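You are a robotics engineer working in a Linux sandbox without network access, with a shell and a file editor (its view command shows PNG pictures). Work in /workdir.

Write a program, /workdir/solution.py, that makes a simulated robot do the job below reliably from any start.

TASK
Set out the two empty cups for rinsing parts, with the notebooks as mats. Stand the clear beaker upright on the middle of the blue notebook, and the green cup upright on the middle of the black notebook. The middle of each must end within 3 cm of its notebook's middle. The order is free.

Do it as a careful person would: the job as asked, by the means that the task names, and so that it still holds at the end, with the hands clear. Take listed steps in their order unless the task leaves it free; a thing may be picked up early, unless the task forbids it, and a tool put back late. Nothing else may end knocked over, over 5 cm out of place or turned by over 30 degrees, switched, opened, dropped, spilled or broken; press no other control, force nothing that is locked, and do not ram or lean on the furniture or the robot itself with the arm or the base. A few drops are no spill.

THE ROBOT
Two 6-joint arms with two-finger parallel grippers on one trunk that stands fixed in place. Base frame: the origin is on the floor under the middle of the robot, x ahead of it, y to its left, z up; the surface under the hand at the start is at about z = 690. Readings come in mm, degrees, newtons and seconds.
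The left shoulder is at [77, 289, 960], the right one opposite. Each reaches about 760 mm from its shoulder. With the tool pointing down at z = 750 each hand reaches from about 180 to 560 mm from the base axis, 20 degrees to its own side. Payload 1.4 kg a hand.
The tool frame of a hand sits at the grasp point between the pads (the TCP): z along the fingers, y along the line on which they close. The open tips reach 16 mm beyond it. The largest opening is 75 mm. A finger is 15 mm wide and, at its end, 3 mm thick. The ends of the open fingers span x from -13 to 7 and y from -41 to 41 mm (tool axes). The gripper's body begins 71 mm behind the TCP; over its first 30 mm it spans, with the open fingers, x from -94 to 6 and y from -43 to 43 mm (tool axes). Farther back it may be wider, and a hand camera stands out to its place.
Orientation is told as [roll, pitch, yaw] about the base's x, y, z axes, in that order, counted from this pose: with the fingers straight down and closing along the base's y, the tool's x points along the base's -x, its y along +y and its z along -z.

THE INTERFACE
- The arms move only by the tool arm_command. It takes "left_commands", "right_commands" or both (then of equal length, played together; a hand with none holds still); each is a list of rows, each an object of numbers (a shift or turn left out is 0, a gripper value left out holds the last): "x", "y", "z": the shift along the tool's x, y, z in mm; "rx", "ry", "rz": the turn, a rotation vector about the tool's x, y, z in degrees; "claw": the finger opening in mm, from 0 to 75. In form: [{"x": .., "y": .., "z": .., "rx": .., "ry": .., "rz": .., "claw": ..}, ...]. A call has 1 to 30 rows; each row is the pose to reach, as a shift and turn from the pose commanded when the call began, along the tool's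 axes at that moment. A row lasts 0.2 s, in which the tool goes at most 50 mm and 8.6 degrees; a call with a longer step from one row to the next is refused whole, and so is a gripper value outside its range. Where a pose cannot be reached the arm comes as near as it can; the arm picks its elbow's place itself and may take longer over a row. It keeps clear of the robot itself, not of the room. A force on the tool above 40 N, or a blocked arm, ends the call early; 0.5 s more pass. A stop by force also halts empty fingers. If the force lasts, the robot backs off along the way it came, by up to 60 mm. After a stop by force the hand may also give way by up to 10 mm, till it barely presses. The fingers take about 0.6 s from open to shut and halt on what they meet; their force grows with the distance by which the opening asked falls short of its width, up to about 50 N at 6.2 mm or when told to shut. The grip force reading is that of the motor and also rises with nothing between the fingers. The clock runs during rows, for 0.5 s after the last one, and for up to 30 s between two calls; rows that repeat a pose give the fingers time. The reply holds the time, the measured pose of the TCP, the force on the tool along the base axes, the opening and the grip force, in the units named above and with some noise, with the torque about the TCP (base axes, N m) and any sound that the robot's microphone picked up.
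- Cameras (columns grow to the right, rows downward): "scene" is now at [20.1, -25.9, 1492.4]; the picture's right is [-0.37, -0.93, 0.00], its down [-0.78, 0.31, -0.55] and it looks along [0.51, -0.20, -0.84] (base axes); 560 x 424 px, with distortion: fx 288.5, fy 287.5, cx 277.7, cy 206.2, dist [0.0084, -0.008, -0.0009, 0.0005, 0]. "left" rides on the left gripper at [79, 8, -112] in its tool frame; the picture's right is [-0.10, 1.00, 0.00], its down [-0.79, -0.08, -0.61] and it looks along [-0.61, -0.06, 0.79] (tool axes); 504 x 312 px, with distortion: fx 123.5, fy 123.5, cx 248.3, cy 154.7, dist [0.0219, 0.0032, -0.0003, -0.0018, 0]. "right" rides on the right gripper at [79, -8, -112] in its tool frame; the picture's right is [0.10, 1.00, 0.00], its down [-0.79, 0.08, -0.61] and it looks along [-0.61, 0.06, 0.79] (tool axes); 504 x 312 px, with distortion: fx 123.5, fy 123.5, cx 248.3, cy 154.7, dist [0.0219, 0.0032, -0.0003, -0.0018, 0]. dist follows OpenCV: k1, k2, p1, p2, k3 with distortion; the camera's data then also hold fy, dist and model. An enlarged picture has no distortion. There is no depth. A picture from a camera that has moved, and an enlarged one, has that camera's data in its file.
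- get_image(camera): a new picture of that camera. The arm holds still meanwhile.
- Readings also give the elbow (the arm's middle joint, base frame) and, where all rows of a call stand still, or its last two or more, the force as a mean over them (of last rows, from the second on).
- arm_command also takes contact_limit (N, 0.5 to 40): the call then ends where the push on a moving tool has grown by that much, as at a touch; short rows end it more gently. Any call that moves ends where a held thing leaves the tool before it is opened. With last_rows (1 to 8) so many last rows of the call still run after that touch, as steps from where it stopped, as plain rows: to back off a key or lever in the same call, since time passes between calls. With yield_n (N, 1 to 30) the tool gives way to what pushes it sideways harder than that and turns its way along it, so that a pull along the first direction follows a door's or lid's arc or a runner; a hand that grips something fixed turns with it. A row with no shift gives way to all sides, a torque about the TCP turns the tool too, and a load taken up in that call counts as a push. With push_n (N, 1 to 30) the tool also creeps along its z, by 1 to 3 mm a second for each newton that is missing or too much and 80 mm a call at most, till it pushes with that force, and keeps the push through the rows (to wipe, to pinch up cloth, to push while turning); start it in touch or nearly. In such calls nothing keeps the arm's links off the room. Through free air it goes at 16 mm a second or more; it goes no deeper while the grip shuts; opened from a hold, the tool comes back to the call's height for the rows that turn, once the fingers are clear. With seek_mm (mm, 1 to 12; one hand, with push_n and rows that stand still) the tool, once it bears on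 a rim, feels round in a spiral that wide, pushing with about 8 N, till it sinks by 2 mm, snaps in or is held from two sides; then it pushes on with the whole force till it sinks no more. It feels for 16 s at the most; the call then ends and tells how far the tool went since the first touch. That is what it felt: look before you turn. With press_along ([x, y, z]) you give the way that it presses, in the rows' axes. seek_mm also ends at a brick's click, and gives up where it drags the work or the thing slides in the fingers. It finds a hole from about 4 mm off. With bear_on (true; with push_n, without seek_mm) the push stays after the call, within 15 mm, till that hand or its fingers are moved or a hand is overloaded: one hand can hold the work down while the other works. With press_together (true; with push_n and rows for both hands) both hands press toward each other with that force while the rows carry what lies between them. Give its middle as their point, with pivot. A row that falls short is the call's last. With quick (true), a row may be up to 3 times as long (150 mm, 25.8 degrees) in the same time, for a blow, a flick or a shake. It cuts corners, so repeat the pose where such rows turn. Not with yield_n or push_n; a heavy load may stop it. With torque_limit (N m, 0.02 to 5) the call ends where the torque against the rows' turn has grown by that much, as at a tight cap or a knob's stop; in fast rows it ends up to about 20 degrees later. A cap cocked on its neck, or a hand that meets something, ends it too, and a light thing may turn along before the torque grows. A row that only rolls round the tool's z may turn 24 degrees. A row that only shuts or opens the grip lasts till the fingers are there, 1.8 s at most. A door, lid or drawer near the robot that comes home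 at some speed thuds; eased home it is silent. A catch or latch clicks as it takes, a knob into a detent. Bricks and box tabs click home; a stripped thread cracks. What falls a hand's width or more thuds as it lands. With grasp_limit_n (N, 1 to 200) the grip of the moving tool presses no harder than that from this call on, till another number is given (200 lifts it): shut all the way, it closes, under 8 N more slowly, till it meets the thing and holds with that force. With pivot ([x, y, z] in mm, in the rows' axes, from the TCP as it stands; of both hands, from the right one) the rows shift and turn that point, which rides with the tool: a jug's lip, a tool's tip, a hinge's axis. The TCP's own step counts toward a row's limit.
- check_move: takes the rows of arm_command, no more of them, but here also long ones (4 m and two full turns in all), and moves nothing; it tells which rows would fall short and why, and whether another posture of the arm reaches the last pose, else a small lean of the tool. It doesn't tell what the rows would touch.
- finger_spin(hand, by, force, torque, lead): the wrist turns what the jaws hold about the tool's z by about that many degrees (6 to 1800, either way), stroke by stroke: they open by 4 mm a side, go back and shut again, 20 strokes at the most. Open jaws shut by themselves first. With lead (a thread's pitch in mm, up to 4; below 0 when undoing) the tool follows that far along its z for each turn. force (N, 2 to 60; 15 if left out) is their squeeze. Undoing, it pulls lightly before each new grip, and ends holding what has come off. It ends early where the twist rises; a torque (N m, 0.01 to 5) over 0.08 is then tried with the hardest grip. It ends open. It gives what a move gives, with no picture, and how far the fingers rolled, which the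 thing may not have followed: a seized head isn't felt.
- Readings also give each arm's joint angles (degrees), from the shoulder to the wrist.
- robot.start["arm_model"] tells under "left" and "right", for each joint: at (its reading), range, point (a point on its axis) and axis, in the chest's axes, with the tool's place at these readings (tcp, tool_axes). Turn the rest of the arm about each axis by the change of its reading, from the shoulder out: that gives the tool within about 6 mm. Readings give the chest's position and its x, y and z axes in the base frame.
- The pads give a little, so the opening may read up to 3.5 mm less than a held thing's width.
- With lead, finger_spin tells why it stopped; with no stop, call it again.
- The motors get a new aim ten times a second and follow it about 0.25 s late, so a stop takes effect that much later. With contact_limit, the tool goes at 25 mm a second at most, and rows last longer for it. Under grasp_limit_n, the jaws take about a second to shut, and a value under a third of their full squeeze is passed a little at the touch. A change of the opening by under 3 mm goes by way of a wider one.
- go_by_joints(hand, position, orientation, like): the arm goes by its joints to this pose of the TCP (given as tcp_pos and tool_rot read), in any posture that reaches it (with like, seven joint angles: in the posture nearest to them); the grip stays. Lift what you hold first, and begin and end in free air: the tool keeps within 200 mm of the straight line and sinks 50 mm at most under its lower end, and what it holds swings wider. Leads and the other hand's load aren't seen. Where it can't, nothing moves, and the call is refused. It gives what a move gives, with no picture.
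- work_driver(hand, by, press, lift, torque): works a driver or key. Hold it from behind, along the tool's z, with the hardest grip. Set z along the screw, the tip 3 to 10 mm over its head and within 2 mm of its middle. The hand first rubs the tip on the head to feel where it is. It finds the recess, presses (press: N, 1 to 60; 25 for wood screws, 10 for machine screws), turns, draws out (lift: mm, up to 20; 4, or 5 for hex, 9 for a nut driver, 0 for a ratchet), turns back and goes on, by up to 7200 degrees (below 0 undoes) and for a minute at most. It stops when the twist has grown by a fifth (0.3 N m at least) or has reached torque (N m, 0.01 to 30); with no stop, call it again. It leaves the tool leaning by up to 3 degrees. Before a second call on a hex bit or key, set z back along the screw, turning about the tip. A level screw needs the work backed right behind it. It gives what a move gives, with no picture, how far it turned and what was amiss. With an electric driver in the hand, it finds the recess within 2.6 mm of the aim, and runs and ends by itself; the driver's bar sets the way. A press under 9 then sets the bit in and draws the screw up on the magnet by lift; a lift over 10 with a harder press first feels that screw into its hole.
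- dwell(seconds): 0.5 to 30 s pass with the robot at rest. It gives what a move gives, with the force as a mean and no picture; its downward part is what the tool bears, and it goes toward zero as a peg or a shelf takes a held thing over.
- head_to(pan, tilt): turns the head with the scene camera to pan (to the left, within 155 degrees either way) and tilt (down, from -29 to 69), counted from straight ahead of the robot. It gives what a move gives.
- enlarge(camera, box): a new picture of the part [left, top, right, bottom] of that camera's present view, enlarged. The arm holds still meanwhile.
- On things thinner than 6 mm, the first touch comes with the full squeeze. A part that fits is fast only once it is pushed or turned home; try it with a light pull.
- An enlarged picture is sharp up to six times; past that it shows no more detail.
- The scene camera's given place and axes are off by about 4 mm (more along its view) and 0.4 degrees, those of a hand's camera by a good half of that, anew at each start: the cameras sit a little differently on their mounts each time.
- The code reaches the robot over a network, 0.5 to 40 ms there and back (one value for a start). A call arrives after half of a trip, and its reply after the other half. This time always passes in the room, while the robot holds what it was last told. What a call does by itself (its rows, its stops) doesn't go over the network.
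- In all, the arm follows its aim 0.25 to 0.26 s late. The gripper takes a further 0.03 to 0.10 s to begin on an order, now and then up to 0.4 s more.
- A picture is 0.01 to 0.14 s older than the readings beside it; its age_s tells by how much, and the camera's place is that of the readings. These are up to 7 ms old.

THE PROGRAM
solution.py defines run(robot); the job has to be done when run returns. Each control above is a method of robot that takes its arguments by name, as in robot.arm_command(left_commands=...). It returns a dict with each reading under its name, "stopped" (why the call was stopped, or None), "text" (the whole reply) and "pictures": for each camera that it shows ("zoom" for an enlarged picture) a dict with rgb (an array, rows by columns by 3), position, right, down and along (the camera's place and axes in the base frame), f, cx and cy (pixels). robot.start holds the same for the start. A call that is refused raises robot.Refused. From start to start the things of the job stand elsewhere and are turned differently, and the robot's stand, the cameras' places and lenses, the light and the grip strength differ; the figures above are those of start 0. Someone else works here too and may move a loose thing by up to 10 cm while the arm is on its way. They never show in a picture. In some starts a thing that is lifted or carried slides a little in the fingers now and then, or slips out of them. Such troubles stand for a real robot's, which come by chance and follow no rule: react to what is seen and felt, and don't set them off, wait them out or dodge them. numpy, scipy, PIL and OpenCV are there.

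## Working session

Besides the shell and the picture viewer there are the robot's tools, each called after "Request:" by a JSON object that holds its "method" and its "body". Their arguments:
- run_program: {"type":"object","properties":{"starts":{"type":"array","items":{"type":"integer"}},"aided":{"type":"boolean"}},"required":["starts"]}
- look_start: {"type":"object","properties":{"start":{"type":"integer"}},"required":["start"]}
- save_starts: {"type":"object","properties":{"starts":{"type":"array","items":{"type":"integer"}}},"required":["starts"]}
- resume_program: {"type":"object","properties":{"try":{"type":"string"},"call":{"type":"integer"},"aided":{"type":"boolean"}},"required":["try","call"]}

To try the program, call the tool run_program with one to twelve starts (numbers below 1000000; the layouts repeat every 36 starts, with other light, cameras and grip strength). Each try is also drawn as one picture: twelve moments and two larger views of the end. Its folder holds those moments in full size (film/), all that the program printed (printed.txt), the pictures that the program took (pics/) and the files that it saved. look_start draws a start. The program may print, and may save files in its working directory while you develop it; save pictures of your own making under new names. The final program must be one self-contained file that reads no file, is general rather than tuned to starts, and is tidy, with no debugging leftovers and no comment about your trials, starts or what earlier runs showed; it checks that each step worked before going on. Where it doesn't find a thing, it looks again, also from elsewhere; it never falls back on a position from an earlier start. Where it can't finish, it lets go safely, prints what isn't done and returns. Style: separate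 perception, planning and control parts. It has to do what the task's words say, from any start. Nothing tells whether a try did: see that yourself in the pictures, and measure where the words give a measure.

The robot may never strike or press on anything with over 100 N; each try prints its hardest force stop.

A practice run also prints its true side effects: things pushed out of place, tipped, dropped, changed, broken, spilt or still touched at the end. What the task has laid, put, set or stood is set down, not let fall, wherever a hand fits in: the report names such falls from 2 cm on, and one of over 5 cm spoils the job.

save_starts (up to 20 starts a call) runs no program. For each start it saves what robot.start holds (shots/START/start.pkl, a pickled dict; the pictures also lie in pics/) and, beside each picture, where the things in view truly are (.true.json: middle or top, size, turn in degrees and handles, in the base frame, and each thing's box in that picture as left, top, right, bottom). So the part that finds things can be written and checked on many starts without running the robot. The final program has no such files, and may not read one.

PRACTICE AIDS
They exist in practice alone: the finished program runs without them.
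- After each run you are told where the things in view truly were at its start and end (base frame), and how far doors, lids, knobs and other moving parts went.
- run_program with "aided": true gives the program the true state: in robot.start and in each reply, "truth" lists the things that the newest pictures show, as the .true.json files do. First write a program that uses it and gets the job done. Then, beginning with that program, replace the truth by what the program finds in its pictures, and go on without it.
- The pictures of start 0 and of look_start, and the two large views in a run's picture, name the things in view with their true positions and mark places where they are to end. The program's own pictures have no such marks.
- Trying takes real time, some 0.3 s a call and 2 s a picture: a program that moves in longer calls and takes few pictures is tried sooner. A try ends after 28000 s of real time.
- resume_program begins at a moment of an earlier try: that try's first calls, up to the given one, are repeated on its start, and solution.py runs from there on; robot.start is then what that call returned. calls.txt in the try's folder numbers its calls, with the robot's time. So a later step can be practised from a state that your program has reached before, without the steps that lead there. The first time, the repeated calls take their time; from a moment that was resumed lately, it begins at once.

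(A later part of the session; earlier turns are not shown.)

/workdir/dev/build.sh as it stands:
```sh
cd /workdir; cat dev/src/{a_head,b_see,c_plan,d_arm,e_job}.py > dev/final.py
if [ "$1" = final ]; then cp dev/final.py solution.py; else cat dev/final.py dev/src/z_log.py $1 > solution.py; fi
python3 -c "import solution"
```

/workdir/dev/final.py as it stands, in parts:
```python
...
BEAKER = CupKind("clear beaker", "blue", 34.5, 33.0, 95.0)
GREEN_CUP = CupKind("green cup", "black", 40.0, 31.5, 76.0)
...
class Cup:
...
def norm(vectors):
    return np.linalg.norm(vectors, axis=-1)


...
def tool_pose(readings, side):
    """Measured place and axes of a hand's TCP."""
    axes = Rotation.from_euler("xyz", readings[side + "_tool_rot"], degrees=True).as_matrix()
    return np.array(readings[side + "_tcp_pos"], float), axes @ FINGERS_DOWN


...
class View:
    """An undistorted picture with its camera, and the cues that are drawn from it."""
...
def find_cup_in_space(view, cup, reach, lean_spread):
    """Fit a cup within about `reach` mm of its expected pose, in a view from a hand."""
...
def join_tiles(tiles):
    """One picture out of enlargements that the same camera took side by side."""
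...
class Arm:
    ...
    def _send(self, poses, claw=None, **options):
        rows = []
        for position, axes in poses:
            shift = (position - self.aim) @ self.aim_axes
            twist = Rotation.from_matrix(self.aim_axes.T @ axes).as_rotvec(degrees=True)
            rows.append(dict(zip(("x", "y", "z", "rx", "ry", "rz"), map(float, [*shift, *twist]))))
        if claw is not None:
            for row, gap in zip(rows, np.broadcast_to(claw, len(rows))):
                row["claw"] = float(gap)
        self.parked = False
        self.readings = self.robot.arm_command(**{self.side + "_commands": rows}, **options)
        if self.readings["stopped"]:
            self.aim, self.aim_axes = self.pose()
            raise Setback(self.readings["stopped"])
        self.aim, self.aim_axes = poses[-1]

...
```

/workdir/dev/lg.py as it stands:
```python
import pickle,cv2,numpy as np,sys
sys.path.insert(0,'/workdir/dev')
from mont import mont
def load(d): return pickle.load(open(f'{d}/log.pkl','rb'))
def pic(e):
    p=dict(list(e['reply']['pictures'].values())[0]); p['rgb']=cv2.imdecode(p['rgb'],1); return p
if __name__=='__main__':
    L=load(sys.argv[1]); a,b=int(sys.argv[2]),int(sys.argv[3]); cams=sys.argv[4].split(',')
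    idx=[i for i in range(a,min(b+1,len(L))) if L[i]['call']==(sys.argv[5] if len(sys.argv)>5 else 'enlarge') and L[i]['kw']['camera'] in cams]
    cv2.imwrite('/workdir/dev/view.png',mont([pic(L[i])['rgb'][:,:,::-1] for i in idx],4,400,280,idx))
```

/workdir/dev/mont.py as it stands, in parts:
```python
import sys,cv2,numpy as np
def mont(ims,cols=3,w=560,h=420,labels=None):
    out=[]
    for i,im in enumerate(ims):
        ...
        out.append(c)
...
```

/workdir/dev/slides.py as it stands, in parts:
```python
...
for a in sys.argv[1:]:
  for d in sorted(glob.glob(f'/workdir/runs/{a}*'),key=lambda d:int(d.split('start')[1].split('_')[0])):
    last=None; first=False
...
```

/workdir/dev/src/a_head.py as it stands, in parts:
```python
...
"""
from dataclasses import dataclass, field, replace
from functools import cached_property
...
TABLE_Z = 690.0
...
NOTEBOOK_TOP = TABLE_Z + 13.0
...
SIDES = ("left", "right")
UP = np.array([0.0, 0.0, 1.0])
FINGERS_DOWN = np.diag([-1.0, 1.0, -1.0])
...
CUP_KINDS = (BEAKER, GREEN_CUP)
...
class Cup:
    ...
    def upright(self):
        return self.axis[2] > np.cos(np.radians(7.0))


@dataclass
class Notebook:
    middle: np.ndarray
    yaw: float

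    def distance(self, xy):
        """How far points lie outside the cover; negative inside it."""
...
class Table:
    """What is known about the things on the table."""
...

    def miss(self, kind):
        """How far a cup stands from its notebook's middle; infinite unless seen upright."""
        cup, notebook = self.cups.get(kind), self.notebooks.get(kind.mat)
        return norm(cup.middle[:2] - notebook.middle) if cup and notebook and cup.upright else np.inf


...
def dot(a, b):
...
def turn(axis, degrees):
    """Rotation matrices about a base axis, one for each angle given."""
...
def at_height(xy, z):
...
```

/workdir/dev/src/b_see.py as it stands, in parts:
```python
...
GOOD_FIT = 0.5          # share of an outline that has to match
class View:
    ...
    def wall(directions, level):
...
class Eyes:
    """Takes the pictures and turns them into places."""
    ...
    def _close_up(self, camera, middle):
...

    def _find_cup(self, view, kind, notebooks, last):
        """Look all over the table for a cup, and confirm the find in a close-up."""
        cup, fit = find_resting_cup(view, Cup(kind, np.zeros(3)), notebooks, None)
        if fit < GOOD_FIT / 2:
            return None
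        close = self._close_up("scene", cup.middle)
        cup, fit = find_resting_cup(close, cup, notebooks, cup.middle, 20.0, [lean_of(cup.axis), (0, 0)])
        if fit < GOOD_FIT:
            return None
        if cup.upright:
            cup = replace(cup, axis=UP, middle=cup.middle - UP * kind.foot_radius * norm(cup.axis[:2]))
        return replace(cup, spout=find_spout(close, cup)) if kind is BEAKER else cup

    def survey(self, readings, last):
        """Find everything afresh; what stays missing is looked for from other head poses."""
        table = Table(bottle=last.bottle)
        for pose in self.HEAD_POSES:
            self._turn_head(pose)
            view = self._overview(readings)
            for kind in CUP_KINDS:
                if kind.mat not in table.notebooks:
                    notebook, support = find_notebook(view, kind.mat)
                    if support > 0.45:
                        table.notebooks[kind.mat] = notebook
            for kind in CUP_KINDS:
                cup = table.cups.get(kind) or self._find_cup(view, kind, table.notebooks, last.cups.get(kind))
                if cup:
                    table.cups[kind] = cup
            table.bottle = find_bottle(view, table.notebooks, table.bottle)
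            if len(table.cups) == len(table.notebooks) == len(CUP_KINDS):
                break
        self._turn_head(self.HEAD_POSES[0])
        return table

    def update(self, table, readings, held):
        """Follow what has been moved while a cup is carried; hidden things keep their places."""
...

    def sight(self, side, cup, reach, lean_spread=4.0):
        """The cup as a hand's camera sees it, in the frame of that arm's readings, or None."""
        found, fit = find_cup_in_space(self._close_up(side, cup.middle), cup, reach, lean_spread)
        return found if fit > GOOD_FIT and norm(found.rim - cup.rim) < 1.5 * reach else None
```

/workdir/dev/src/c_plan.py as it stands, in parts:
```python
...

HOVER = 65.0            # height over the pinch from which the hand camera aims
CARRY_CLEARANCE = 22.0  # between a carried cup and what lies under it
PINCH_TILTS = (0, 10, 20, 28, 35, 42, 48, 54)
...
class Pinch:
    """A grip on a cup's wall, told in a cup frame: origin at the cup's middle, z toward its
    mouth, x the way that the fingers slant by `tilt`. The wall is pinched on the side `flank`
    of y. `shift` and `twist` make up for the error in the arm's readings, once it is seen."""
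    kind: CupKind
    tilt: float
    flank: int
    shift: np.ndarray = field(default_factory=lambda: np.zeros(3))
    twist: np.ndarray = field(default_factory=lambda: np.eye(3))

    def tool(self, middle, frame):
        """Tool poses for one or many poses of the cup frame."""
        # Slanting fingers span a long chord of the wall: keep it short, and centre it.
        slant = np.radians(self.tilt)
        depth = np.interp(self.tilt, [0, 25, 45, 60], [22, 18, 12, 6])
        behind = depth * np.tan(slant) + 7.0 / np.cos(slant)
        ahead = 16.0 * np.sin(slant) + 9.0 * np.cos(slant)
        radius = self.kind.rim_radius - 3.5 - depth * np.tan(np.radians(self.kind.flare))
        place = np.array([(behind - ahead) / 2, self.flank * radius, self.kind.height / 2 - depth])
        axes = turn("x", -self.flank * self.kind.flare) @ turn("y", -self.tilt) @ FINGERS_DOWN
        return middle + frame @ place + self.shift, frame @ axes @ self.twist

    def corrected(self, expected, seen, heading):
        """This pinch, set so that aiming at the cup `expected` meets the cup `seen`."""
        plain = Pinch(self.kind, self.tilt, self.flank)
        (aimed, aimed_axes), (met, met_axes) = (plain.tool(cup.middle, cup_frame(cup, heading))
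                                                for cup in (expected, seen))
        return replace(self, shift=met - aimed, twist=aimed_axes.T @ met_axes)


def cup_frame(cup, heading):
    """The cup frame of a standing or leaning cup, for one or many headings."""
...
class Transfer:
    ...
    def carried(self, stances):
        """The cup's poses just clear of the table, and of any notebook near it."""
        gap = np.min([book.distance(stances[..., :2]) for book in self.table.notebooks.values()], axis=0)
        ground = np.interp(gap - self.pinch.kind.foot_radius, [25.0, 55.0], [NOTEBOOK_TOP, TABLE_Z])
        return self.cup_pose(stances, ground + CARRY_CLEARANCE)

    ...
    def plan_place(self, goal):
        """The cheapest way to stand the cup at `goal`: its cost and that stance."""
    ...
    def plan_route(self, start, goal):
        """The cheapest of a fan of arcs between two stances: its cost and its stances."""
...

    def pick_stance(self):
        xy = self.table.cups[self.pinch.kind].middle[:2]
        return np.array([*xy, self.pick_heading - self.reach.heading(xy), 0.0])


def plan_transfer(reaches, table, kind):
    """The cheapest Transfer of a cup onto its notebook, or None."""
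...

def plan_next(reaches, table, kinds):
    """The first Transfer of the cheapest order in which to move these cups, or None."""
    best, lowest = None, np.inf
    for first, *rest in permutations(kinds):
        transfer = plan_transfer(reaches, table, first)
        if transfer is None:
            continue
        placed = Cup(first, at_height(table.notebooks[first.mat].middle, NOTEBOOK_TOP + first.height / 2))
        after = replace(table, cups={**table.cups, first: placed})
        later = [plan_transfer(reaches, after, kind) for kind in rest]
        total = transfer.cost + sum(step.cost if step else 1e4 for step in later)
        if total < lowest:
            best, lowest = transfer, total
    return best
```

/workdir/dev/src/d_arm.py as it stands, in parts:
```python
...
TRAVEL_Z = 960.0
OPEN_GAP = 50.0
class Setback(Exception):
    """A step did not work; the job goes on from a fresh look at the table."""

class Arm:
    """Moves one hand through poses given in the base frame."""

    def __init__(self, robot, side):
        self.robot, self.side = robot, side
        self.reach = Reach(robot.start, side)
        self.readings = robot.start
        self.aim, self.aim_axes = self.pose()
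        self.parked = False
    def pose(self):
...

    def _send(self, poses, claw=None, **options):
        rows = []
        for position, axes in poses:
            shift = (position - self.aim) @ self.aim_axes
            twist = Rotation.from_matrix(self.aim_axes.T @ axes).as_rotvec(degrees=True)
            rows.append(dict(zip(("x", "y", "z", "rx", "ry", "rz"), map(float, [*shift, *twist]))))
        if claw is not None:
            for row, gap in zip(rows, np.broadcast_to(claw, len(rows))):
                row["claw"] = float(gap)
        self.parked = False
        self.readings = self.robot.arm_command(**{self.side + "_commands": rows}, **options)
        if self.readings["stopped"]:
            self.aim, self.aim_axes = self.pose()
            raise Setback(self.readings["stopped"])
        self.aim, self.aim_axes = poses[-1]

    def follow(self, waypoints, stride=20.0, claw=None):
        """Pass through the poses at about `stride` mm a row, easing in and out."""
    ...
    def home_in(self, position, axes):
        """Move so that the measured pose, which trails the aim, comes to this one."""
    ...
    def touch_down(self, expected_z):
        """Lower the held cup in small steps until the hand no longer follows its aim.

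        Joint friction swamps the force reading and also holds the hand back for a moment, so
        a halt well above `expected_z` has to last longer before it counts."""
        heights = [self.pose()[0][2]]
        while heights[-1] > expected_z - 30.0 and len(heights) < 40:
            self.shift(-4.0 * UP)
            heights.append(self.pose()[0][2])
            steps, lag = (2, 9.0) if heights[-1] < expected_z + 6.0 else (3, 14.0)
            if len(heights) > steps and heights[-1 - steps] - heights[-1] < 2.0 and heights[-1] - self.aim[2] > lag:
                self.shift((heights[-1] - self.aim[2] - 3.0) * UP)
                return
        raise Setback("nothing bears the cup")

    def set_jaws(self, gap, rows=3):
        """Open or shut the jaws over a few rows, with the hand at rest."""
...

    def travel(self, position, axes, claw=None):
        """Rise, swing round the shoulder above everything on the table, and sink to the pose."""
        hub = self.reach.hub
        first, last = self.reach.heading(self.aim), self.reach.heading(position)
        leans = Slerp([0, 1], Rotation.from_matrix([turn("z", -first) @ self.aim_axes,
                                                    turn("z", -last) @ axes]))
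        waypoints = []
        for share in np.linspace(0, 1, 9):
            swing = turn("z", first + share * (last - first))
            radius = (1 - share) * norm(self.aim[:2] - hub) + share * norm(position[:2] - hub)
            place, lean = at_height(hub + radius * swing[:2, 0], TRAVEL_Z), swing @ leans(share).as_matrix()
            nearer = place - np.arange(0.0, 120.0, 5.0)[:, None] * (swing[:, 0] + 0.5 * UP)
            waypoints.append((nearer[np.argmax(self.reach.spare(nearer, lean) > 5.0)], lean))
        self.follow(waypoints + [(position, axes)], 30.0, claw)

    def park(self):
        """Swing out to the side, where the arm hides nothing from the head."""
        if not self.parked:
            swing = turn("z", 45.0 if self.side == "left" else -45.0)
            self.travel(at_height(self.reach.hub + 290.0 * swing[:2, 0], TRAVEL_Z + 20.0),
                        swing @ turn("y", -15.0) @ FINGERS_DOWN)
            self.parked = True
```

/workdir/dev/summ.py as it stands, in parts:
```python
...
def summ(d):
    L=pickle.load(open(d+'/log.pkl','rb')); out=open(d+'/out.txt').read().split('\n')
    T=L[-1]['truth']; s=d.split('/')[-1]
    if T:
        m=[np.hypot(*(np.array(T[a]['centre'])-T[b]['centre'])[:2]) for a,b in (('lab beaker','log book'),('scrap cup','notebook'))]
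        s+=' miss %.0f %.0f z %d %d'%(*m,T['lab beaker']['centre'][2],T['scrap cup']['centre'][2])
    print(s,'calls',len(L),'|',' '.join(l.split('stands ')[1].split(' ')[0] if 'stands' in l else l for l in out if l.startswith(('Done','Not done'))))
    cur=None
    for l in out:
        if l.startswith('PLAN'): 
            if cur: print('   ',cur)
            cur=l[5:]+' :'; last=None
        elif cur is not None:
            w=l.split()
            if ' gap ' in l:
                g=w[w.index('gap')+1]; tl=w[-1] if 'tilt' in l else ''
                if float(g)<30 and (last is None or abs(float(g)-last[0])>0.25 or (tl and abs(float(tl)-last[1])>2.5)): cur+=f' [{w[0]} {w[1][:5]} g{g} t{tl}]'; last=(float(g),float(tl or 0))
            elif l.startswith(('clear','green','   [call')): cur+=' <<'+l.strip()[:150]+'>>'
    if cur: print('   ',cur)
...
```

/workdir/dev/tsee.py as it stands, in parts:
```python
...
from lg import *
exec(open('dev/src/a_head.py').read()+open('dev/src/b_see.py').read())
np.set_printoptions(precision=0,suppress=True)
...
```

```bash
cd /workdir; sed -n 1,40p runs/007_start30/out.txt | cut -c1-140; python3 dev/lg.py runs/007_start30 12 52 right
```

```text
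survey 11 c:408,-172,737/0,0 g:417,42,728/0,0 blue:775,-332 black:678,-15 bot:500,-522
PLAN clear beaker right 54 1 cost 45
  sight 1,2,-1 lean -1,-2 q 0.75
   15 home_in aim 401,-138,819 lag 2,-2,3 gap 50.0 410,-176,737 tilt 0
  sight 1,0,0 lean 0,-1 q 0.73
   18 home_in aim 400,-137,774 lag 1,-2,3 gap 50.0 410,-176,737 tilt 0
   19 set_jaws aim 400,-137,774 lag 0,-1,2 gap 10.6 410,-173,739 tilt 2
   20 _hold_at aim 402,-140,801 lag -6,-3,-6 gap 10.6 405,-176,757 tilt 2
update 23 c:408,-172,760/0,0 g:419,42,728/-1,0 blue:775,-332 black:678,-15 bot:378,548
  sight -3,-1,-1 lean 1,1 q 0.53
   26 _hold_at aim 488,-177,802 lag -7,0,-4 gap 3.8 490,-209,741 tilt 7
update 29 c:492,-210,761/-2,0 g:419,42,728/-1,0 blue:775,-332 black:678,-15 bot:378,545
  sight 1,4,-15 lean 6,1 q 0.46
   32 _hold_at aim 581,-218,803 lag -6,0,-3 gap 3.8 584,-249,743 tilt 5
update 35 c:584,-251,762/-4,-1 g:418,42,728/-1,0 blue:775,-332 black:678,-15 bot:375,548
  sight 3,-1,-16 lean 5,-4 q 0.55
   38 _hold_at aim 673,-259,817 lag -6,1,-5 gap 3.6 675,-290,754 tilt 3
update 41 c:676,-292,776/-6,-1 g:419,42,728/0,0 blue:775,-332 black:678,-15 bot:378,548
  sight 3,1,-14 lean 4,-2 q 0.60
   44 _hold_at aim 763,-300,818 lag -3,1,-1 gap 3.6 770,-330,758 tilt 2
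update 47 c:768,-333,777/-8,-1 g:418,42,728/0,0 blue:775,-332 black:678,-15 bot:375,548
  sight 7,-1,-13 lean 0,-3 q 0.64
   50 touch_down aim 763,-300,814 lag -5,2,-3 gap 3.6 769,-330,752 tilt 3
   51 touch_down aim 763,-300,810 lag -3,1,1 gap 3.6 771,-330,752 tilt 2
   52 touch_down aim 763,-300,806 lag -2,1,4 gap 3.6 773,-330,751 tilt 2
   53 touch_down aim 763,-300,802 lag -1,2,7 gap 3.6 774,-331,751 tilt 1
   54 touch_down aim 763,-300,798 lag 0,1,11 gap 3.6 776,-331,751 tilt 1
   55 touch_down aim 763,-300,794 lag 2,2,14 gap 3.6 778,-331,751 tilt 2
   56 touch_down aim 763,-300,805 lag 2,2,5 gap 3.6 778,-331,751 tilt 2
   57 set_jaws aim 763,-300,805 lag 2,2,4 gap 49.7 779,-331,750 tilt 0
   58 _let_go aim 763,-300,860 lag -3,2,-15 gap 49.7 779,-331,750 tilt 0
survey 67 c:779,-326,750/0,0 g:417,42,728/0,0 blue:775,-332 black:678,-15 bot:500,-522
PLAN green cup right 54 -1 cost 23
  sight 1,4,2 lean 0,-2 q 0.96
   71 home_in aim 443,22,799 lag 1,0,5 gap 49.7 419,38,728 tilt 0
  sight -1,0,0 lean 0,-2 q 0.94
   74 home_in aim 443,22,754 lag -1,-1,3 gap 49.7 419,38,728 tilt 0
   75 set_jaws aim 443,22,754 lag 0,0,4 gap 7.2 419,41,729 tilt 2
   76 _hold_at aim 444,22,784 lag -2,-2,-8 gap 7.0 417,39,745 tilt 2
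update 79 c:779,-325,751/-1,0 g:417,42,750/0,0 blue:775,-332 black:678,-15 bot:375,548
```

View /workdir/dev/view.png

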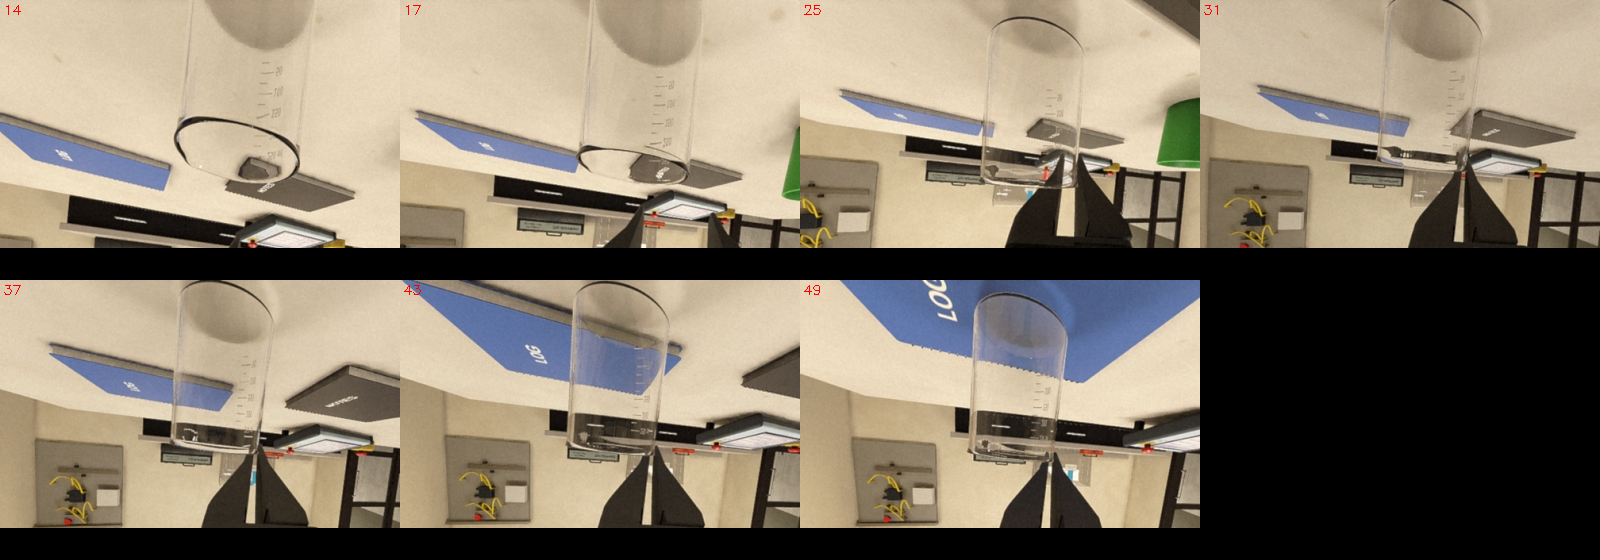

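```bash
cd /workdir; cat > dev/theld.py <<'E'
import sys,glob,numpy as np
sys.path.insert(0,'/workdir/dev')
from lg import *
from final import *
import final
from multiprocessing import Pool
N={BEAKER:'lab beaker',GREEN_CUP:'scrap cup'}
def one(d):
    cv2.setNumThreads(1)
    L=load(d); res=[]; grip=None
    for i,e in enumerate(L):
        if e['call']=='arm_command':
            side=[k for k in e['kw'] if k.endswith('commands')][0].split('_')[0]; r=e['reply']
        if e['call']=='enlarge' and e['kw']['camera']!='scene':
            v=View(join_tiles([pic(e)])); p,A=tool_pose(r,side)
            kind=min(N,key=lambda k:norm(np.array(e['truth'][N[k]]['centre'])[:2]-p[:2])); tr=np.array(e['truth'][N[kind]]['centre'],float)
            if '_pick' in e['stack']: lastv=(v,kind,tr); grip=None
            elif '_carry' in e['stack']:
                if grip is None:
                    c,q=find_cup_in_space(lastv[0],Cup(lastv[1],lastv[2]),22,4)
                    grip=((c.middle-pp)@AA,c.axis@AA); res.append(f'\n{d[-11:]} {kind.name[:1]} tilt{np.degrees(np.arccos(-A[2,2])):.0f}:')
                ex=Cup(kind,p+A@grip[0],A@grip[1])
                c,q=held(v,ex)
                res.append('[%d: true %d seen %s q%.2f]'%(i,tr[2]-p[2]-(lastv[2][2]-pp[2]),','.join('%d'%round(x) for x in c.foot-ex.foot),q))
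        if e['call']=='arm_command' and 'set_jaws' in e['stack'] and '_pick' in e['stack']: pp,AA=tool_pose(r,side)
    return ' '.join(res)
def held(v,ex):
    return find_cup_in_space(v,replace(ex,middle=ex.middle-6*ex.axis),15,8)
if hasattr(final,'find_held_cup'): held=final.find_held_cup
if __name__=='__main__':
    ds=[d for a in sys.argv[1:] for d in sorted(glob.glob(f'/workdir/runs/{a}*'))]
    print(''.join(Pool(8).map(one,ds)))
E
nproc; time OMP_NUM_THREADS=1 python3 dev/theld.py 007 008_start1
```

```text
2

/007_start1 c tilt50: [26: true 0 seen 1,-3,-8 q0.49] [32: true -1 seen 19,3,-3 q0.58] [38: true -1 seen 19,3,-2 q0.69] [44: true -2 seen 17,-1,-2 q0.58] 
/007_start1 g tilt37: [80: true 0 seen 3,3,0 q0.82] [86: true 0 seen 7,2,1 q0.81] [92: true 0 seen 6,2,0 q0.67]
007_start30 c tilt53: [25: true 1 seen -2,0,2 q0.54] [31: true -17 seen -10,0,-17 q0.55] [37: true -19 seen -7,2,-16 q0.54] [43: true -19 seen -1,0,-19 q0.68] [49: true -20 seen -4,0,-16 q0.64] 
007_start30 g tilt54: [81: true 0 seen 0,2,-1 q0.78] [87: true 0 seen 2,2,0 q0.75] [93: true 0 seen 1,1,-1 q0.76] [99: true 0 seen 7,2,-1 q0.73]
007_start35 c tilt29: [39: true -8 seen 2,-3,-9 q0.61] [45: true -8 seen 3,-4,-8 q0.63] [51: true -8 seen 2,-3,-8 q0.66] 
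007_start35 g tilt55: [85: true 1 seen 2,7,0 q0.75] [91: true 0 seen 4,7,0 q0.74] [97: true 0 seen 5,5,1 q0.74] [103: true -1 seen 14,7,3 q0.82]
008_start10 c tilt35: [27: true 1 seen -4,3,2 q0.64] [33: true 2 seen -2,5,1 q0.70] [39: true 4 seen -1,6,2 q0.59] [45: true 5 seen 0,6,1 q0.63] 
008_start10 g tilt20: [94: true 2 seen 7,5,4 q0.75] [100: true 3 seen 9,3,3 q0.77] [106: true 4 seen 9,1,5 q0.76] [112: true 4 seen 8,-1,4 q0.79]
008_start11 c tilt27: [25: true 2 seen 7,-2,0 q0.66] [31: true 2 seen 6,-3,1 q0.72] [37: true 0 seen 9,-2,1 q0.62] [43: true 0 seen 8,-1,3 q0.60] 
008_start11 g tilt21: [78: true 2 seen 2,-11,4 q0.74] [84: true 3 seen 4,-8,5 q0.72] [90: true 2 seen 6,-7,5 q0.67] [97: true 1 seen 2,-8,4 q0.69]
008_start14 c tilt43: [25: true 1 seen 7,2,-1 q0.58] [31: true 2 seen 3,1,4 q0.59] [37: true 0 seen 3,0,4 q0.64] [43: true 0 seen 3,1,4 q0.60] 
008_start14 g tilt40: [92: true 1 seen -3,-5,2 q0.79] [98: true 1 seen -1,-4,2 q0.77] [104: true 2 seen -1,-3,3 q0.74] [110: true 2 seen -1,-3,2 q0.69]
008_start15 c tilt31: [27: true 2 seen 2,-4,2 q0.69] [33: true 1 seen 5,-4,1 q0.65] [39: true 1 seen 2,-3,1 q0.64] [45: true 1 seen -1,-5,2 q0.61] 
008_start15 c tilt30: [82: true 0 seen 0,-3,0 q0.65] [88: true 0 seen 2,-3,-1 q0.62] 
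008_start15 g tilt27: [123: true 1 seen 8,1,3 q0.73] [129: true 0 seen 9,-1,4 q0.74] [135: true 0 seen 6,-2,5 q0.79] [141: true -1 seen 6,-3,4 q0.76]
008_start16 c tilt36: [38: true 1 seen -1,0,1 q0.59] [44: true 1 seen 2,-2,2 q0.63] [50: true 1 seen 6,-5,2 q0.64] 
008_start16 g tilt21: [84: true 2 seen 11,-6,3 q0.76] [90: true 3 seen 9,-5,4 q0.72] [96: true 3 seen 8,-6,3 q0.73]
008_start17 c tilt21: [25: true 2 seen -3,11,3 q0.65] [31: true 3 seen -1,12,3 q0.70] [37: true 2 seen 0,11,3 q0.66] 
008_start17 g tilt17: [72: true 2 seen 10,0,5 q0.71] [78: true 2 seen 10,0,4 q0.77] [84: true 1 seen 8,0,5 q0.74] [90: true 1 seen 6,2,4 q0.72]
008_start18 c tilt42: [26: true 1 seen 3,9,1 q0.56] [32: true 2 seen 8,10,0 q0.60] [38: true 3 seen 7,7,3 q0.61] [44: true 1 seen 7,7,2 q0.65] 
008_start18 g tilt28: [79: true 1 seen 11,-12,2 q0.74] [85: true 1 seen 13,-6,4 q0.76] [91: true 0 seen 13,-2,3 q0.72]
008_start19 c tilt18: [38: true 2 seen 5,-4,3 q0.60] [44: true 4 seen 5,-5,4 q0.67] [50: true 5 seen 4,-6,4 q0.63] 
008_start19 g tilt24: [86: true 2 seen 4,-9,3 q0.73] [92: true 3 seen 7,-5,3 q0.75] [98: true 4 seen 6,-2,6 q0.70]
real	0m30.083s
user	0m57.405s
sys	0m1.207s
```

```bash
cd /workdir; python3 - <<'E'
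def sub(p,a,b):
    p='dev/src/'+p; s=open(p).read(); assert s.count(a)==1,(p,a); open(p,'w').write(s.replace(a,b))
sub('a_head.py','''        return self.axis[2] > np.cos(np.radians(7.0))
''','''        return self.axis[2] > np.cos(np.radians(7.0))

    def into_frame(self, position, axes):
        return Cup(self.kind, (self.middle - position) @ axes, self.axis @ axes)

    def out_of_frame(self, position, axes):
        return Cup(self.kind, position + axes @ self.middle, axes @ self.axis)
''')
sub('a_head.py','''    def miss(self, kind):''','''    def notebook_distance(self, xy):
        return np.min([book.distance(xy) for book in self.notebooks.values()], axis=0)

    def with_cup_at(self, kind, xy, floor):
        return replace(self, cups={**self.cups, kind: Cup(kind, at_height(xy, floor + kind.height / 2))})

    def miss(self, kind):''')
sub('b_see.py','''    def _find_cup(self, view, kind, notebooks, last):''','''    def _find_cup(self, view, kind, notebooks):''')
sub('b_see.py''','''self._find_cup(view, kind, table.notebooks, last.cups.get(kind))''','''self._find_cup(view, kind, table.notebooks)''')
sub('b_see.py','''    def sight(self, side, cup, reach, lean_spread=4.0):
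        """The cup as a hand's camera sees it, in the frame of that arm's readings, or None."""
        found, fit = find_cup_in_space(self._close_up(side, cup.middle), cup, reach, lean_spread)
        return found if fit > GOOD_FIT and norm(found.rim - cup.rim) < 1.5 * reach else None
''','''    def sight(self, side, cup, reach):
        """The cup as a hand's camera sees it, in the frame of that arm's readings, or None."""
        found, fit = find_cup_in_space(self._close_up(side, cup.middle), cup, reach, 4.0)
        return found if fit > GOOD_FIT and norm(found.rim - cup.rim) < 1.5 * reach else None

    def sight_held(self, side, cup):
        """The same for a cup in the fingers, which hide a part of it, and where it may have sunk."""
        sunk = replace(cup, middle=cup.middle - 6.0 * cup.axis)
        found, fit = find_cup_in_space(self._close_up(side, sunk.middle), sunk, 15.0, 8.0)
        return found if fit > 0.8 * GOOD_FIT else None
''')
sub('c_plan.py','''    of y. `shift` and `twist` make up for the error in the arm's readings, once it is seen."""''','''    of y. Once they are seen, `shift` and `twist` make up for the error in the arm's readings,
    and `slide` (in the tool frame) for how far the cup's foot has moved in the grip."""''')
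sub('c_plan.py','''    twist: np.ndarray = field(default_factory=lambda: np.eye(3))
''','''    twist: np.ndarray = field(default_factory=lambda: np.eye(3))
    slide: np.ndarray = field(default_factory=lambda: np.zeros(3))
''')
sub('c_plan.py','''        axes = turn("x", -self.flank * self.kind.flare) @ turn("y", -self.tilt) @ FINGERS_DOWN
        return middle + frame @ place + self.shift, frame @ axes @ self.twist
''','''        axes = frame @ turn("x", -self.flank * self.kind.flare) @ turn("y", -self.tilt) @ FINGERS_DOWN @ self.twist
        return middle + frame @ place + self.shift - axes @ self.slide, axes
''')
sub('c_plan.py','''        gap = np.min([book.distance(stances[..., :2]) for book in self.table.notebooks.values()], axis=0)
        ground = np.interp(gap - self.pinch.kind.foot_radius, [25.0, 55.0], [NOTEBOOK_TOP, TABLE_Z])
''','''        gap = self.table.notebook_distance(stances[..., :2]) - self.pinch.kind.foot_radius
        ground = np.interp(gap, [25.0, 55.0], [NOTEBOOK_TOP, TABLE_Z])
''')
sub('c_plan.py','''        placed = Cup(first, at_height(table.notebooks[first.mat].middle, NOTEBOOK_TOP + first.height / 2))
        after = replace(table, cups={**table.cups, first: placed})
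''','''        after = table.with_cup_at(first, table.notebooks[first.mat].middle, NOTEBOOK_TOP)
''')
sub('c_plan.py','''def plan_next(reaches''','''def can_regrip(reaches, table, kind, xy):
    """Whether a cup would stand flat at this place, and could be taken on from there."""
    gap = table.notebook_distance(xy)
    if -25.0 < gap < kind.foot_radius + 20.0:
        return False
    standing = table.with_cup_at(kind, xy, NOTEBOOK_TOP if gap < 0 else TABLE_Z)
    return plan_transfer(reaches, standing, kind) is not None


def plan_next(reaches''')
sub('d_arm.py','''        self.readings = self.robot.arm_command(**{self.side + "_commands": rows}, **options)
''','''        try:
            self.readings = self.robot.arm_command(**{self.side + "_commands": rows})
        except self.robot.Refused as refusal:
            raise Setback(f"a move was refused ({refusal})") from refusal
''')
sub('d_arm.py','def _send(self, poses, claw=None, **options):','def _send(self, poses, claw=None):')
sub('d_arm.py','''        raise Setback("nothing bears the cup")
''','')
E
cat > dev/src/e_job.py <<'E'
class Job:
    """Looks, moves one cup, and looks again, until both cups are seen in their places."""

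    ROUNDS = 14
    LEG = 110.0          # a carry pauses for a look after this distance
    ARM_ERROR = 24.0     # a cup met farther than this from where the head saw it has been moved
    SAFE_SLIDE = 13.0    # a cup that has sunk farther in the fingers is gripped anew
    WELL_PLACED = 18.0   # a cup farther than this from the notebook's middle is set again
    PLACED = 26.0        # the task's limit, less the error of measuring

    def __init__(self, robot):
        self.robot = robot
        self.arms = {side: Arm(robot, side) for side in SIDES}
        self.reaches = {side: arm.reach for side, arm in self.arms.items()}
        self.eyes = Eyes(robot)
        self.table = Table()

    def run(self):
        set_down = dict.fromkeys(CUP_KINDS, 0)
        idle_looks = 0
        self._look()
        for _ in range(self.ROUNDS):
            waiting = [kind for kind in CUP_KINDS
                       if self.table.miss(kind) > (self.WELL_PLACED if set_down[kind] < 2 else self.PLACED)]
            if not waiting or idle_looks == 2:
                break
            seen = [kind for kind in waiting if kind in self.table.cups and kind.mat in self.table.notebooks]
            transfer = plan_next(self.reaches, self.table, seen) if seen else None
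            idle_looks = 0 if transfer else idle_looks + 1
            if transfer:
                set_down[transfer.pinch.kind] += self._attempt(transfer)
            self._look()
        self._report()

    def _look(self):
        for arm in self.arms.values():
            arm.park()
        self.table = self.eyes.survey(self.robot.dwell(seconds=0.5), self.table)

    def _attempt(self, transfer):
        """Try one transfer and end with the hand empty. Tells whether it went through."""
        arm = self.arms[transfer.side]
        try:
            self._carry(arm, transfer, self._pick(arm, transfer))
            return True
        except Setback as setback:
            print(f"{transfer.pinch.kind.name}: {setback}")
            return False
        finally:
            arm.let_go()

    def _pick(self, arm, transfer):
        """Close in on the cup under the hand camera's eye, and pinch its wall.
        Returns the cup in the tool frame."""
        cup, heading = self.table.cups[transfer.pinch.kind], transfer.pick_heading

        def above(rise):
            return transfer.pinch.tool(cup.middle + rise * cup.axis, cup_frame(cup, heading))

        def take_aim(expected, reach):
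            found = self.eyes.sight(arm.side, expected, reach)
            if found is None:
                raise Setback("it is not where it was seen")
            transfer.pinch = transfer.pinch.corrected(cup, found, heading)
            return found

        arm.travel(*above(HOVER), claw=OPEN_GAP)
        seen = take_aim(cup, 26.0)
        for _ in range(3):
            arm.home_in(*above(LOW_HOVER))
            before, seen = seen, take_aim(seen, 10.0)
            if norm(seen.rim - before.rim) < 6.0:
                break
        else:
            raise Setback("no two looks at it agree")
        arm.home_in(*above(0.0))
        if norm(arm.pose()[0] - above(0.0)[0]) > 3.0:
            arm.home_in(*above(0.0))
        if norm(arm.pose()[0] - above(0.0)[0]) > 8.0:
            raise Setback("the fingers did not get down over its wall")
        arm.set_jaws(0.0, rows=5)
        if not arm.holding:
            raise Setback("the fingers missed its wall")
        shift = transfer.pinch.shift
        shift += arm.pose()[0] - above(0.0)[0]
        if norm(shift[:2]) > self.ARM_ERROR:
            cup.middle[:2] += shift[:2]
            shift[:2] = 0.0
        return seen.into_frame(*arm.pose())

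    def _carry(self, arm, transfer, gripped):
        """Bring the cup over its notebook, leg by leg, looking at table and grip between the legs."""
        pinch, kind, held = transfer.pinch, gripped.kind, gripped
        origin = stance = transfer.pick_stance()
        self._hold_at(arm, transfer, stance[None])
        for _ in range(12):
            middle, frame = transfer.carried(stance)
            self.eyes.update(self.table, arm.readings, Cup(kind, middle, frame[:, 2]))
            goal = self.table.notebooks[kind.mat].middle
            leg = transfer.plan_leg(stance, goal, self.LEG)
            seen = self.eyes.sight_held(arm.side, held.out_of_frame(*arm.pose()))
            held = seen.into_frame(*arm.pose()) if seen else held
            if norm(held.foot - gripped.foot - pinch.slide) > 4.0:
                pinch.slide = held.foot - gripped.foot
                self._hold_at(arm, transfer, stance[None])
            if norm(goal - stance[:2]) < 1.0:
                return
            if -dot(pinch.slide, gripped.axis) > self.SAFE_SLIDE and can_regrip(self.reaches, self.table, kind, stance[:2]):
                raise Setback("it has slid down in the fingers")
            if leg is None:
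                break
            self._hold_at(arm, transfer, leg)
            stance = leg[-1]
        route_cost, route = transfer.plan_route(stance, origin)
        if np.isfinite(route_cost):
            self._hold_at(arm, transfer, route[1:])
        raise Setback("this grip does not get it to its notebook")

    @staticmethod
    def _hold_at(arm, transfer, stances):
        """Move the held cup through the stances, and make up for the arm's sag at the end."""
        positions, axes = transfer.pinch.tool(*transfer.carried(stances))
        arm.follow(list(zip(positions + 3.0 * UP, axes)), 12.0)
        sag = positions[-1, 2] - arm.pose()[0][2]
        if sag > 6.0:
            arm.shift(sag * UP)
        if not arm.holding:
            raise Setback("it slipped out of the fingers")

    def _report(self):
        for kind in CUP_KINDS:
            miss = self.table.miss(kind)
            if miss <= self.PLACED:
                print(f"Done: the {kind.name} stands {miss:.0f} mm from the {kind.mat} notebook's middle.")
            else:
                print(f"Not done: the {kind.name} is not seen upright on the {kind.mat} notebook's middle.")


def run(robot):
    Job(robot).run()
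E
python3 - <<'E'
def sub(p,a,b):
    p='/workdir/dev/src/'+p; s=open(p).read(); assert s.count(a)==1,(p,a); open(p,'w').write(s.replace(a,b))
sub('c_plan.py','''HOVER = 65.0            # height over the pinch from which the hand camera aims
CARRY_CLEARANCE = 22.0  # between''','''HOVER, LOW_HOVER = 65.0, 45.0  # heights over the pinch from which the hand camera aims
CARRY_CLEARANCE = 22.0         # between''')
sub('c_plan.py','''    def pick_stance(self):''','''    def plan_leg(self, start, goal, length):
        """The stances of the next stretch toward the place `goal`, or None if there is no way."""
        place_cost, last = self.plan_place(goal)
        route_cost, route = self.plan_route(start, last)
        if np.isinf(place_cost + route_cost):
            return None
        covered = np.cumsum(norm(np.diff(route[:, :2], axis=0)))
        return route[1:][covered <= covered[-1] / (covered[-1] // length + 1) + 5.0]

    def pick_stance(self):''')
sub('d_arm.py','''    def travel(self''','''    def let_go(self):
        """Set down what the hand holds, and rise straight out of the cup."""
        if self.holding:
            with suppress(Setback):
                self.touch_down(self.pose()[0][2] - CARRY_CLEARANCE)
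        while self.holding and retry(lambda: self.set_jaws(OPEN_GAP, rows=6)):
            pass
        retry(lambda: self.shift(55.0 * UP))

    def travel(self''')
E
sed -n 55,110p dev/src/d_arm.py
```

```text
        places = np.array([self.aim] + [position for position, _ in waypoints])
        turns = Rotation.from_matrix([self.aim_axes] + [axes for _, axes in waypoints])
        angles = np.degrees((turns[:-1].inv() * turns[1:]).magnitude())
        rows = np.maximum(norm(np.diff(places, axis=0)) / stride, angles / 5.0) + 1e-6
        marks = np.concatenate([[0.0], np.cumsum(rows)])
        share = np.linspace(0, 1, int(np.ceil(marks[-1])) + 1)[1:]
        along = marks[-1] * np.minimum(share ** 2 * (3 - 2 * share), 1.0)
        path = np.stack([np.interp(along, marks, column) for column in places.T], axis=-1)
        poses = list(zip(path, Slerp(marks, turns)(along).as_matrix()))
        for first in range(0, len(poses), 30):
            self._send(poses[first:first + 30], claw)

    def shift(self, offset, stride=10.0):
        self.follow([(self.aim + offset, self.aim_axes)], stride)

    def home_in(self, position, axes):
        """Move so that the measured pose, which trails the aim, comes to this one."""
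        self.follow([(self.aim + position - self.pose()[0], axes)], 10.0)

    def touch_down(self, expected_z):
        """Lower the held cup in small steps until the hand no longer follows its aim.

        Joint friction swamps the force reading and also holds the hand back for a moment, so
        a halt well above `expected_z` has to last longer before it counts."""
        heights = [self.pose()[0][2]]
        while heights[-1] > expected_z - 30.0 and len(heights) < 40:
            self.shift(-4.0 * UP)
            heights.append(self.pose()[0][2])
            steps, lag = (2, 9.0) if heights[-1] < expected_z + 6.0 else (3, 14.0)
            if len(heights) > steps and heights[-1 - steps] - heights[-1] < 2.0 and heights[-1] - self.aim[2] > lag:
                self.shift((heights[-1] - self.aim[2] - 3.0) * UP)
                return

    def set_jaws(self, gap, rows=3):
        """Open or shut the jaws over a few rows, with the hand at rest."""
        gaps = np.clip(np.linspace(self.gap, gap, rows + 1)[1:], 0, 75)
        self._send([(self.aim, self.aim_axes)] * rows, gaps)

    def let_go(self):
        """Set down what the hand holds, and rise straight out of the cup."""
        if self.holding:
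            with suppress(Setback):
                self.touch_down(self.pose()[0][2] - CARRY_CLEARANCE)
        while self.holding and retry(lambda: self.set_jaws(OPEN_GAP, rows=6)):
            pass
        retry(lambda: self.shift(55.0 * UP))

    def travel(self, position, axes, claw=None):
        """Rise, swing round the shoulder above everything on the table, and sink to the pose."""
        hub = self.reach.hub
        first, last = self.reach.heading(self.aim), self.reach.heading(position)
        leans = Slerp([0, 1], Rotation.from_matrix([turn("z", -first) @ self.aim_axes,
                                                    turn("z", -last) @ axes]))
        waypoints = []
        for share in np.linspace(0, 1, 9):
            swing = turn("z", first + share * (last - first))
```

```bash
cd /workdir; python3 - <<'E'
def sub(p,a,b):
    p='/workdir/dev/src/'+p; s=open(p).read(); assert s.count(a)==1,(p,a); open(p,'w').write(s.replace(a,b))
sub('d_arm.py','''            with suppress(Setback):
                self.touch_down(self.pose()[0][2] - CARRY_CLEARANCE)
        while self.holding and retry(lambda: self.set_jaws(OPEN_GAP, rows=6)):
            pass
        retry(lambda: self.shift(55.0 * UP))
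''','''            with suppress(Setback):  # a stop on the way down is a touch, too
                self.touch_down(self.pose()[0][2] - CARRY_CLEARANCE)
        if self.holding:
            persist(lambda: self.set_jaws(OPEN_GAP, rows=6))
        persist(lambda: self.shift(55.0 * UP))
''')
sub('d_arm.py','''class Arm:''','''def persist(step, tries=3):
    """Do a step that cannot be left out, and do it again if it is stopped."""
    for _ in range(tries):
        with suppress(Setback):
            return step()


class Arm:''')
sub('d_arm.py','''            self.travel(at_height(self.reach.hub + 290.0 * swing[:2, 0], TRAVEL_Z + 20.0),
                        swing @ turn("y", -15.0) @ FINGERS_DOWN)
''','''            place = at_height(self.reach.hub + 290.0 * swing[:2, 0], TRAVEL_Z + 20.0)
            persist(lambda: self.travel(place, swing @ turn("y", -15.0) @ FINGERS_DOWN))
''')
sub('a_head.py','from dataclasses','from contextlib import suppress\nfrom dataclasses')
sub('e_job.py','''        sag = positions[-1, 2] - arm.pose()[0][2]
        if sag > 6.0:
            arm.shift(sag * UP)
''','''        if norm(positions[-1] - arm.pose()[0]) > 7.0:
            arm.home_in(positions[-1], axes[-1])
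''')
E
bash dev/build.sh
python3 - <<'E'
import sys; sys.path.insert(0,'/workdir/dev')
from lg import *; from final import *
L=load('/workdir/runs/006_start1')
st={s:tool_pose(L[0]['reply'],s) for s in SIDES}
for i,e in enumerate(L):
    if e['call']=='arm_command':
        k=[k for k in e['kw'] if k.endswith('commands')][0]; s=k.split('_')[0]; r=e['kw'][k][-1]; p,A=st[s]
        st[s]=(p+A@[r['x'],r['y'],r['z']],A@Rotation.from_rotvec([r['rx'],r['ry'],r['rz']],degrees=True).as_matrix())
        m=tool_pose(e['reply'],s)
        if e['reply']['stopped']: st[s]=m; print(e['reply']['text'][-400:])
        if s=='right' and ('park' in e['stack'] or 'travel' in e['stack'] or e['reply']['stopped']): print(i,e['stack'][2:4],(m[0]-st[s][0]).round(),Rotation.from_matrix(m[1]@st[s][1].T).as_rotvec(degrees=True).round(1),e['reply']['stopped'])
E
```

```text
3 ['travel', 'park'] [-0.  1. -5.] [ 0.4  0.5 -0. ] None
11 ['travel', 'run'] [2. 0. 3.] [ 0.2 -0.1 -0.4] None
.6
right_joint angles: [8.8, 29.5, 0.0, 131.2, -35.2, 89.0, -0.7]
right_elbow: [207.9, -276.9, 1190.1]
right joints allow a turn about the tool's z of: [120.0, -120.0]
chest position: [-0.1, -0.1, 960.0]
chest axes: [[1.0, 0.0, 0.0], [0.0, 1.0, 0.0], [0.0, 0.0, 1.0]]
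head pan, tilt: [0.0, 57.0]
stopped in row 11 (right hand): the held thing left the tool; the commanded pose is now the measured one
25 ['run', 'run'] [0. 0. 0.] [0. 0. 0.] stopped in row 11 (right hand): the held thing left the tool; the commanded pose is now the measured one
29 ['travel', 'park'] [1. 1. 1.] [ 0.1 -0.2  0.1] None
```

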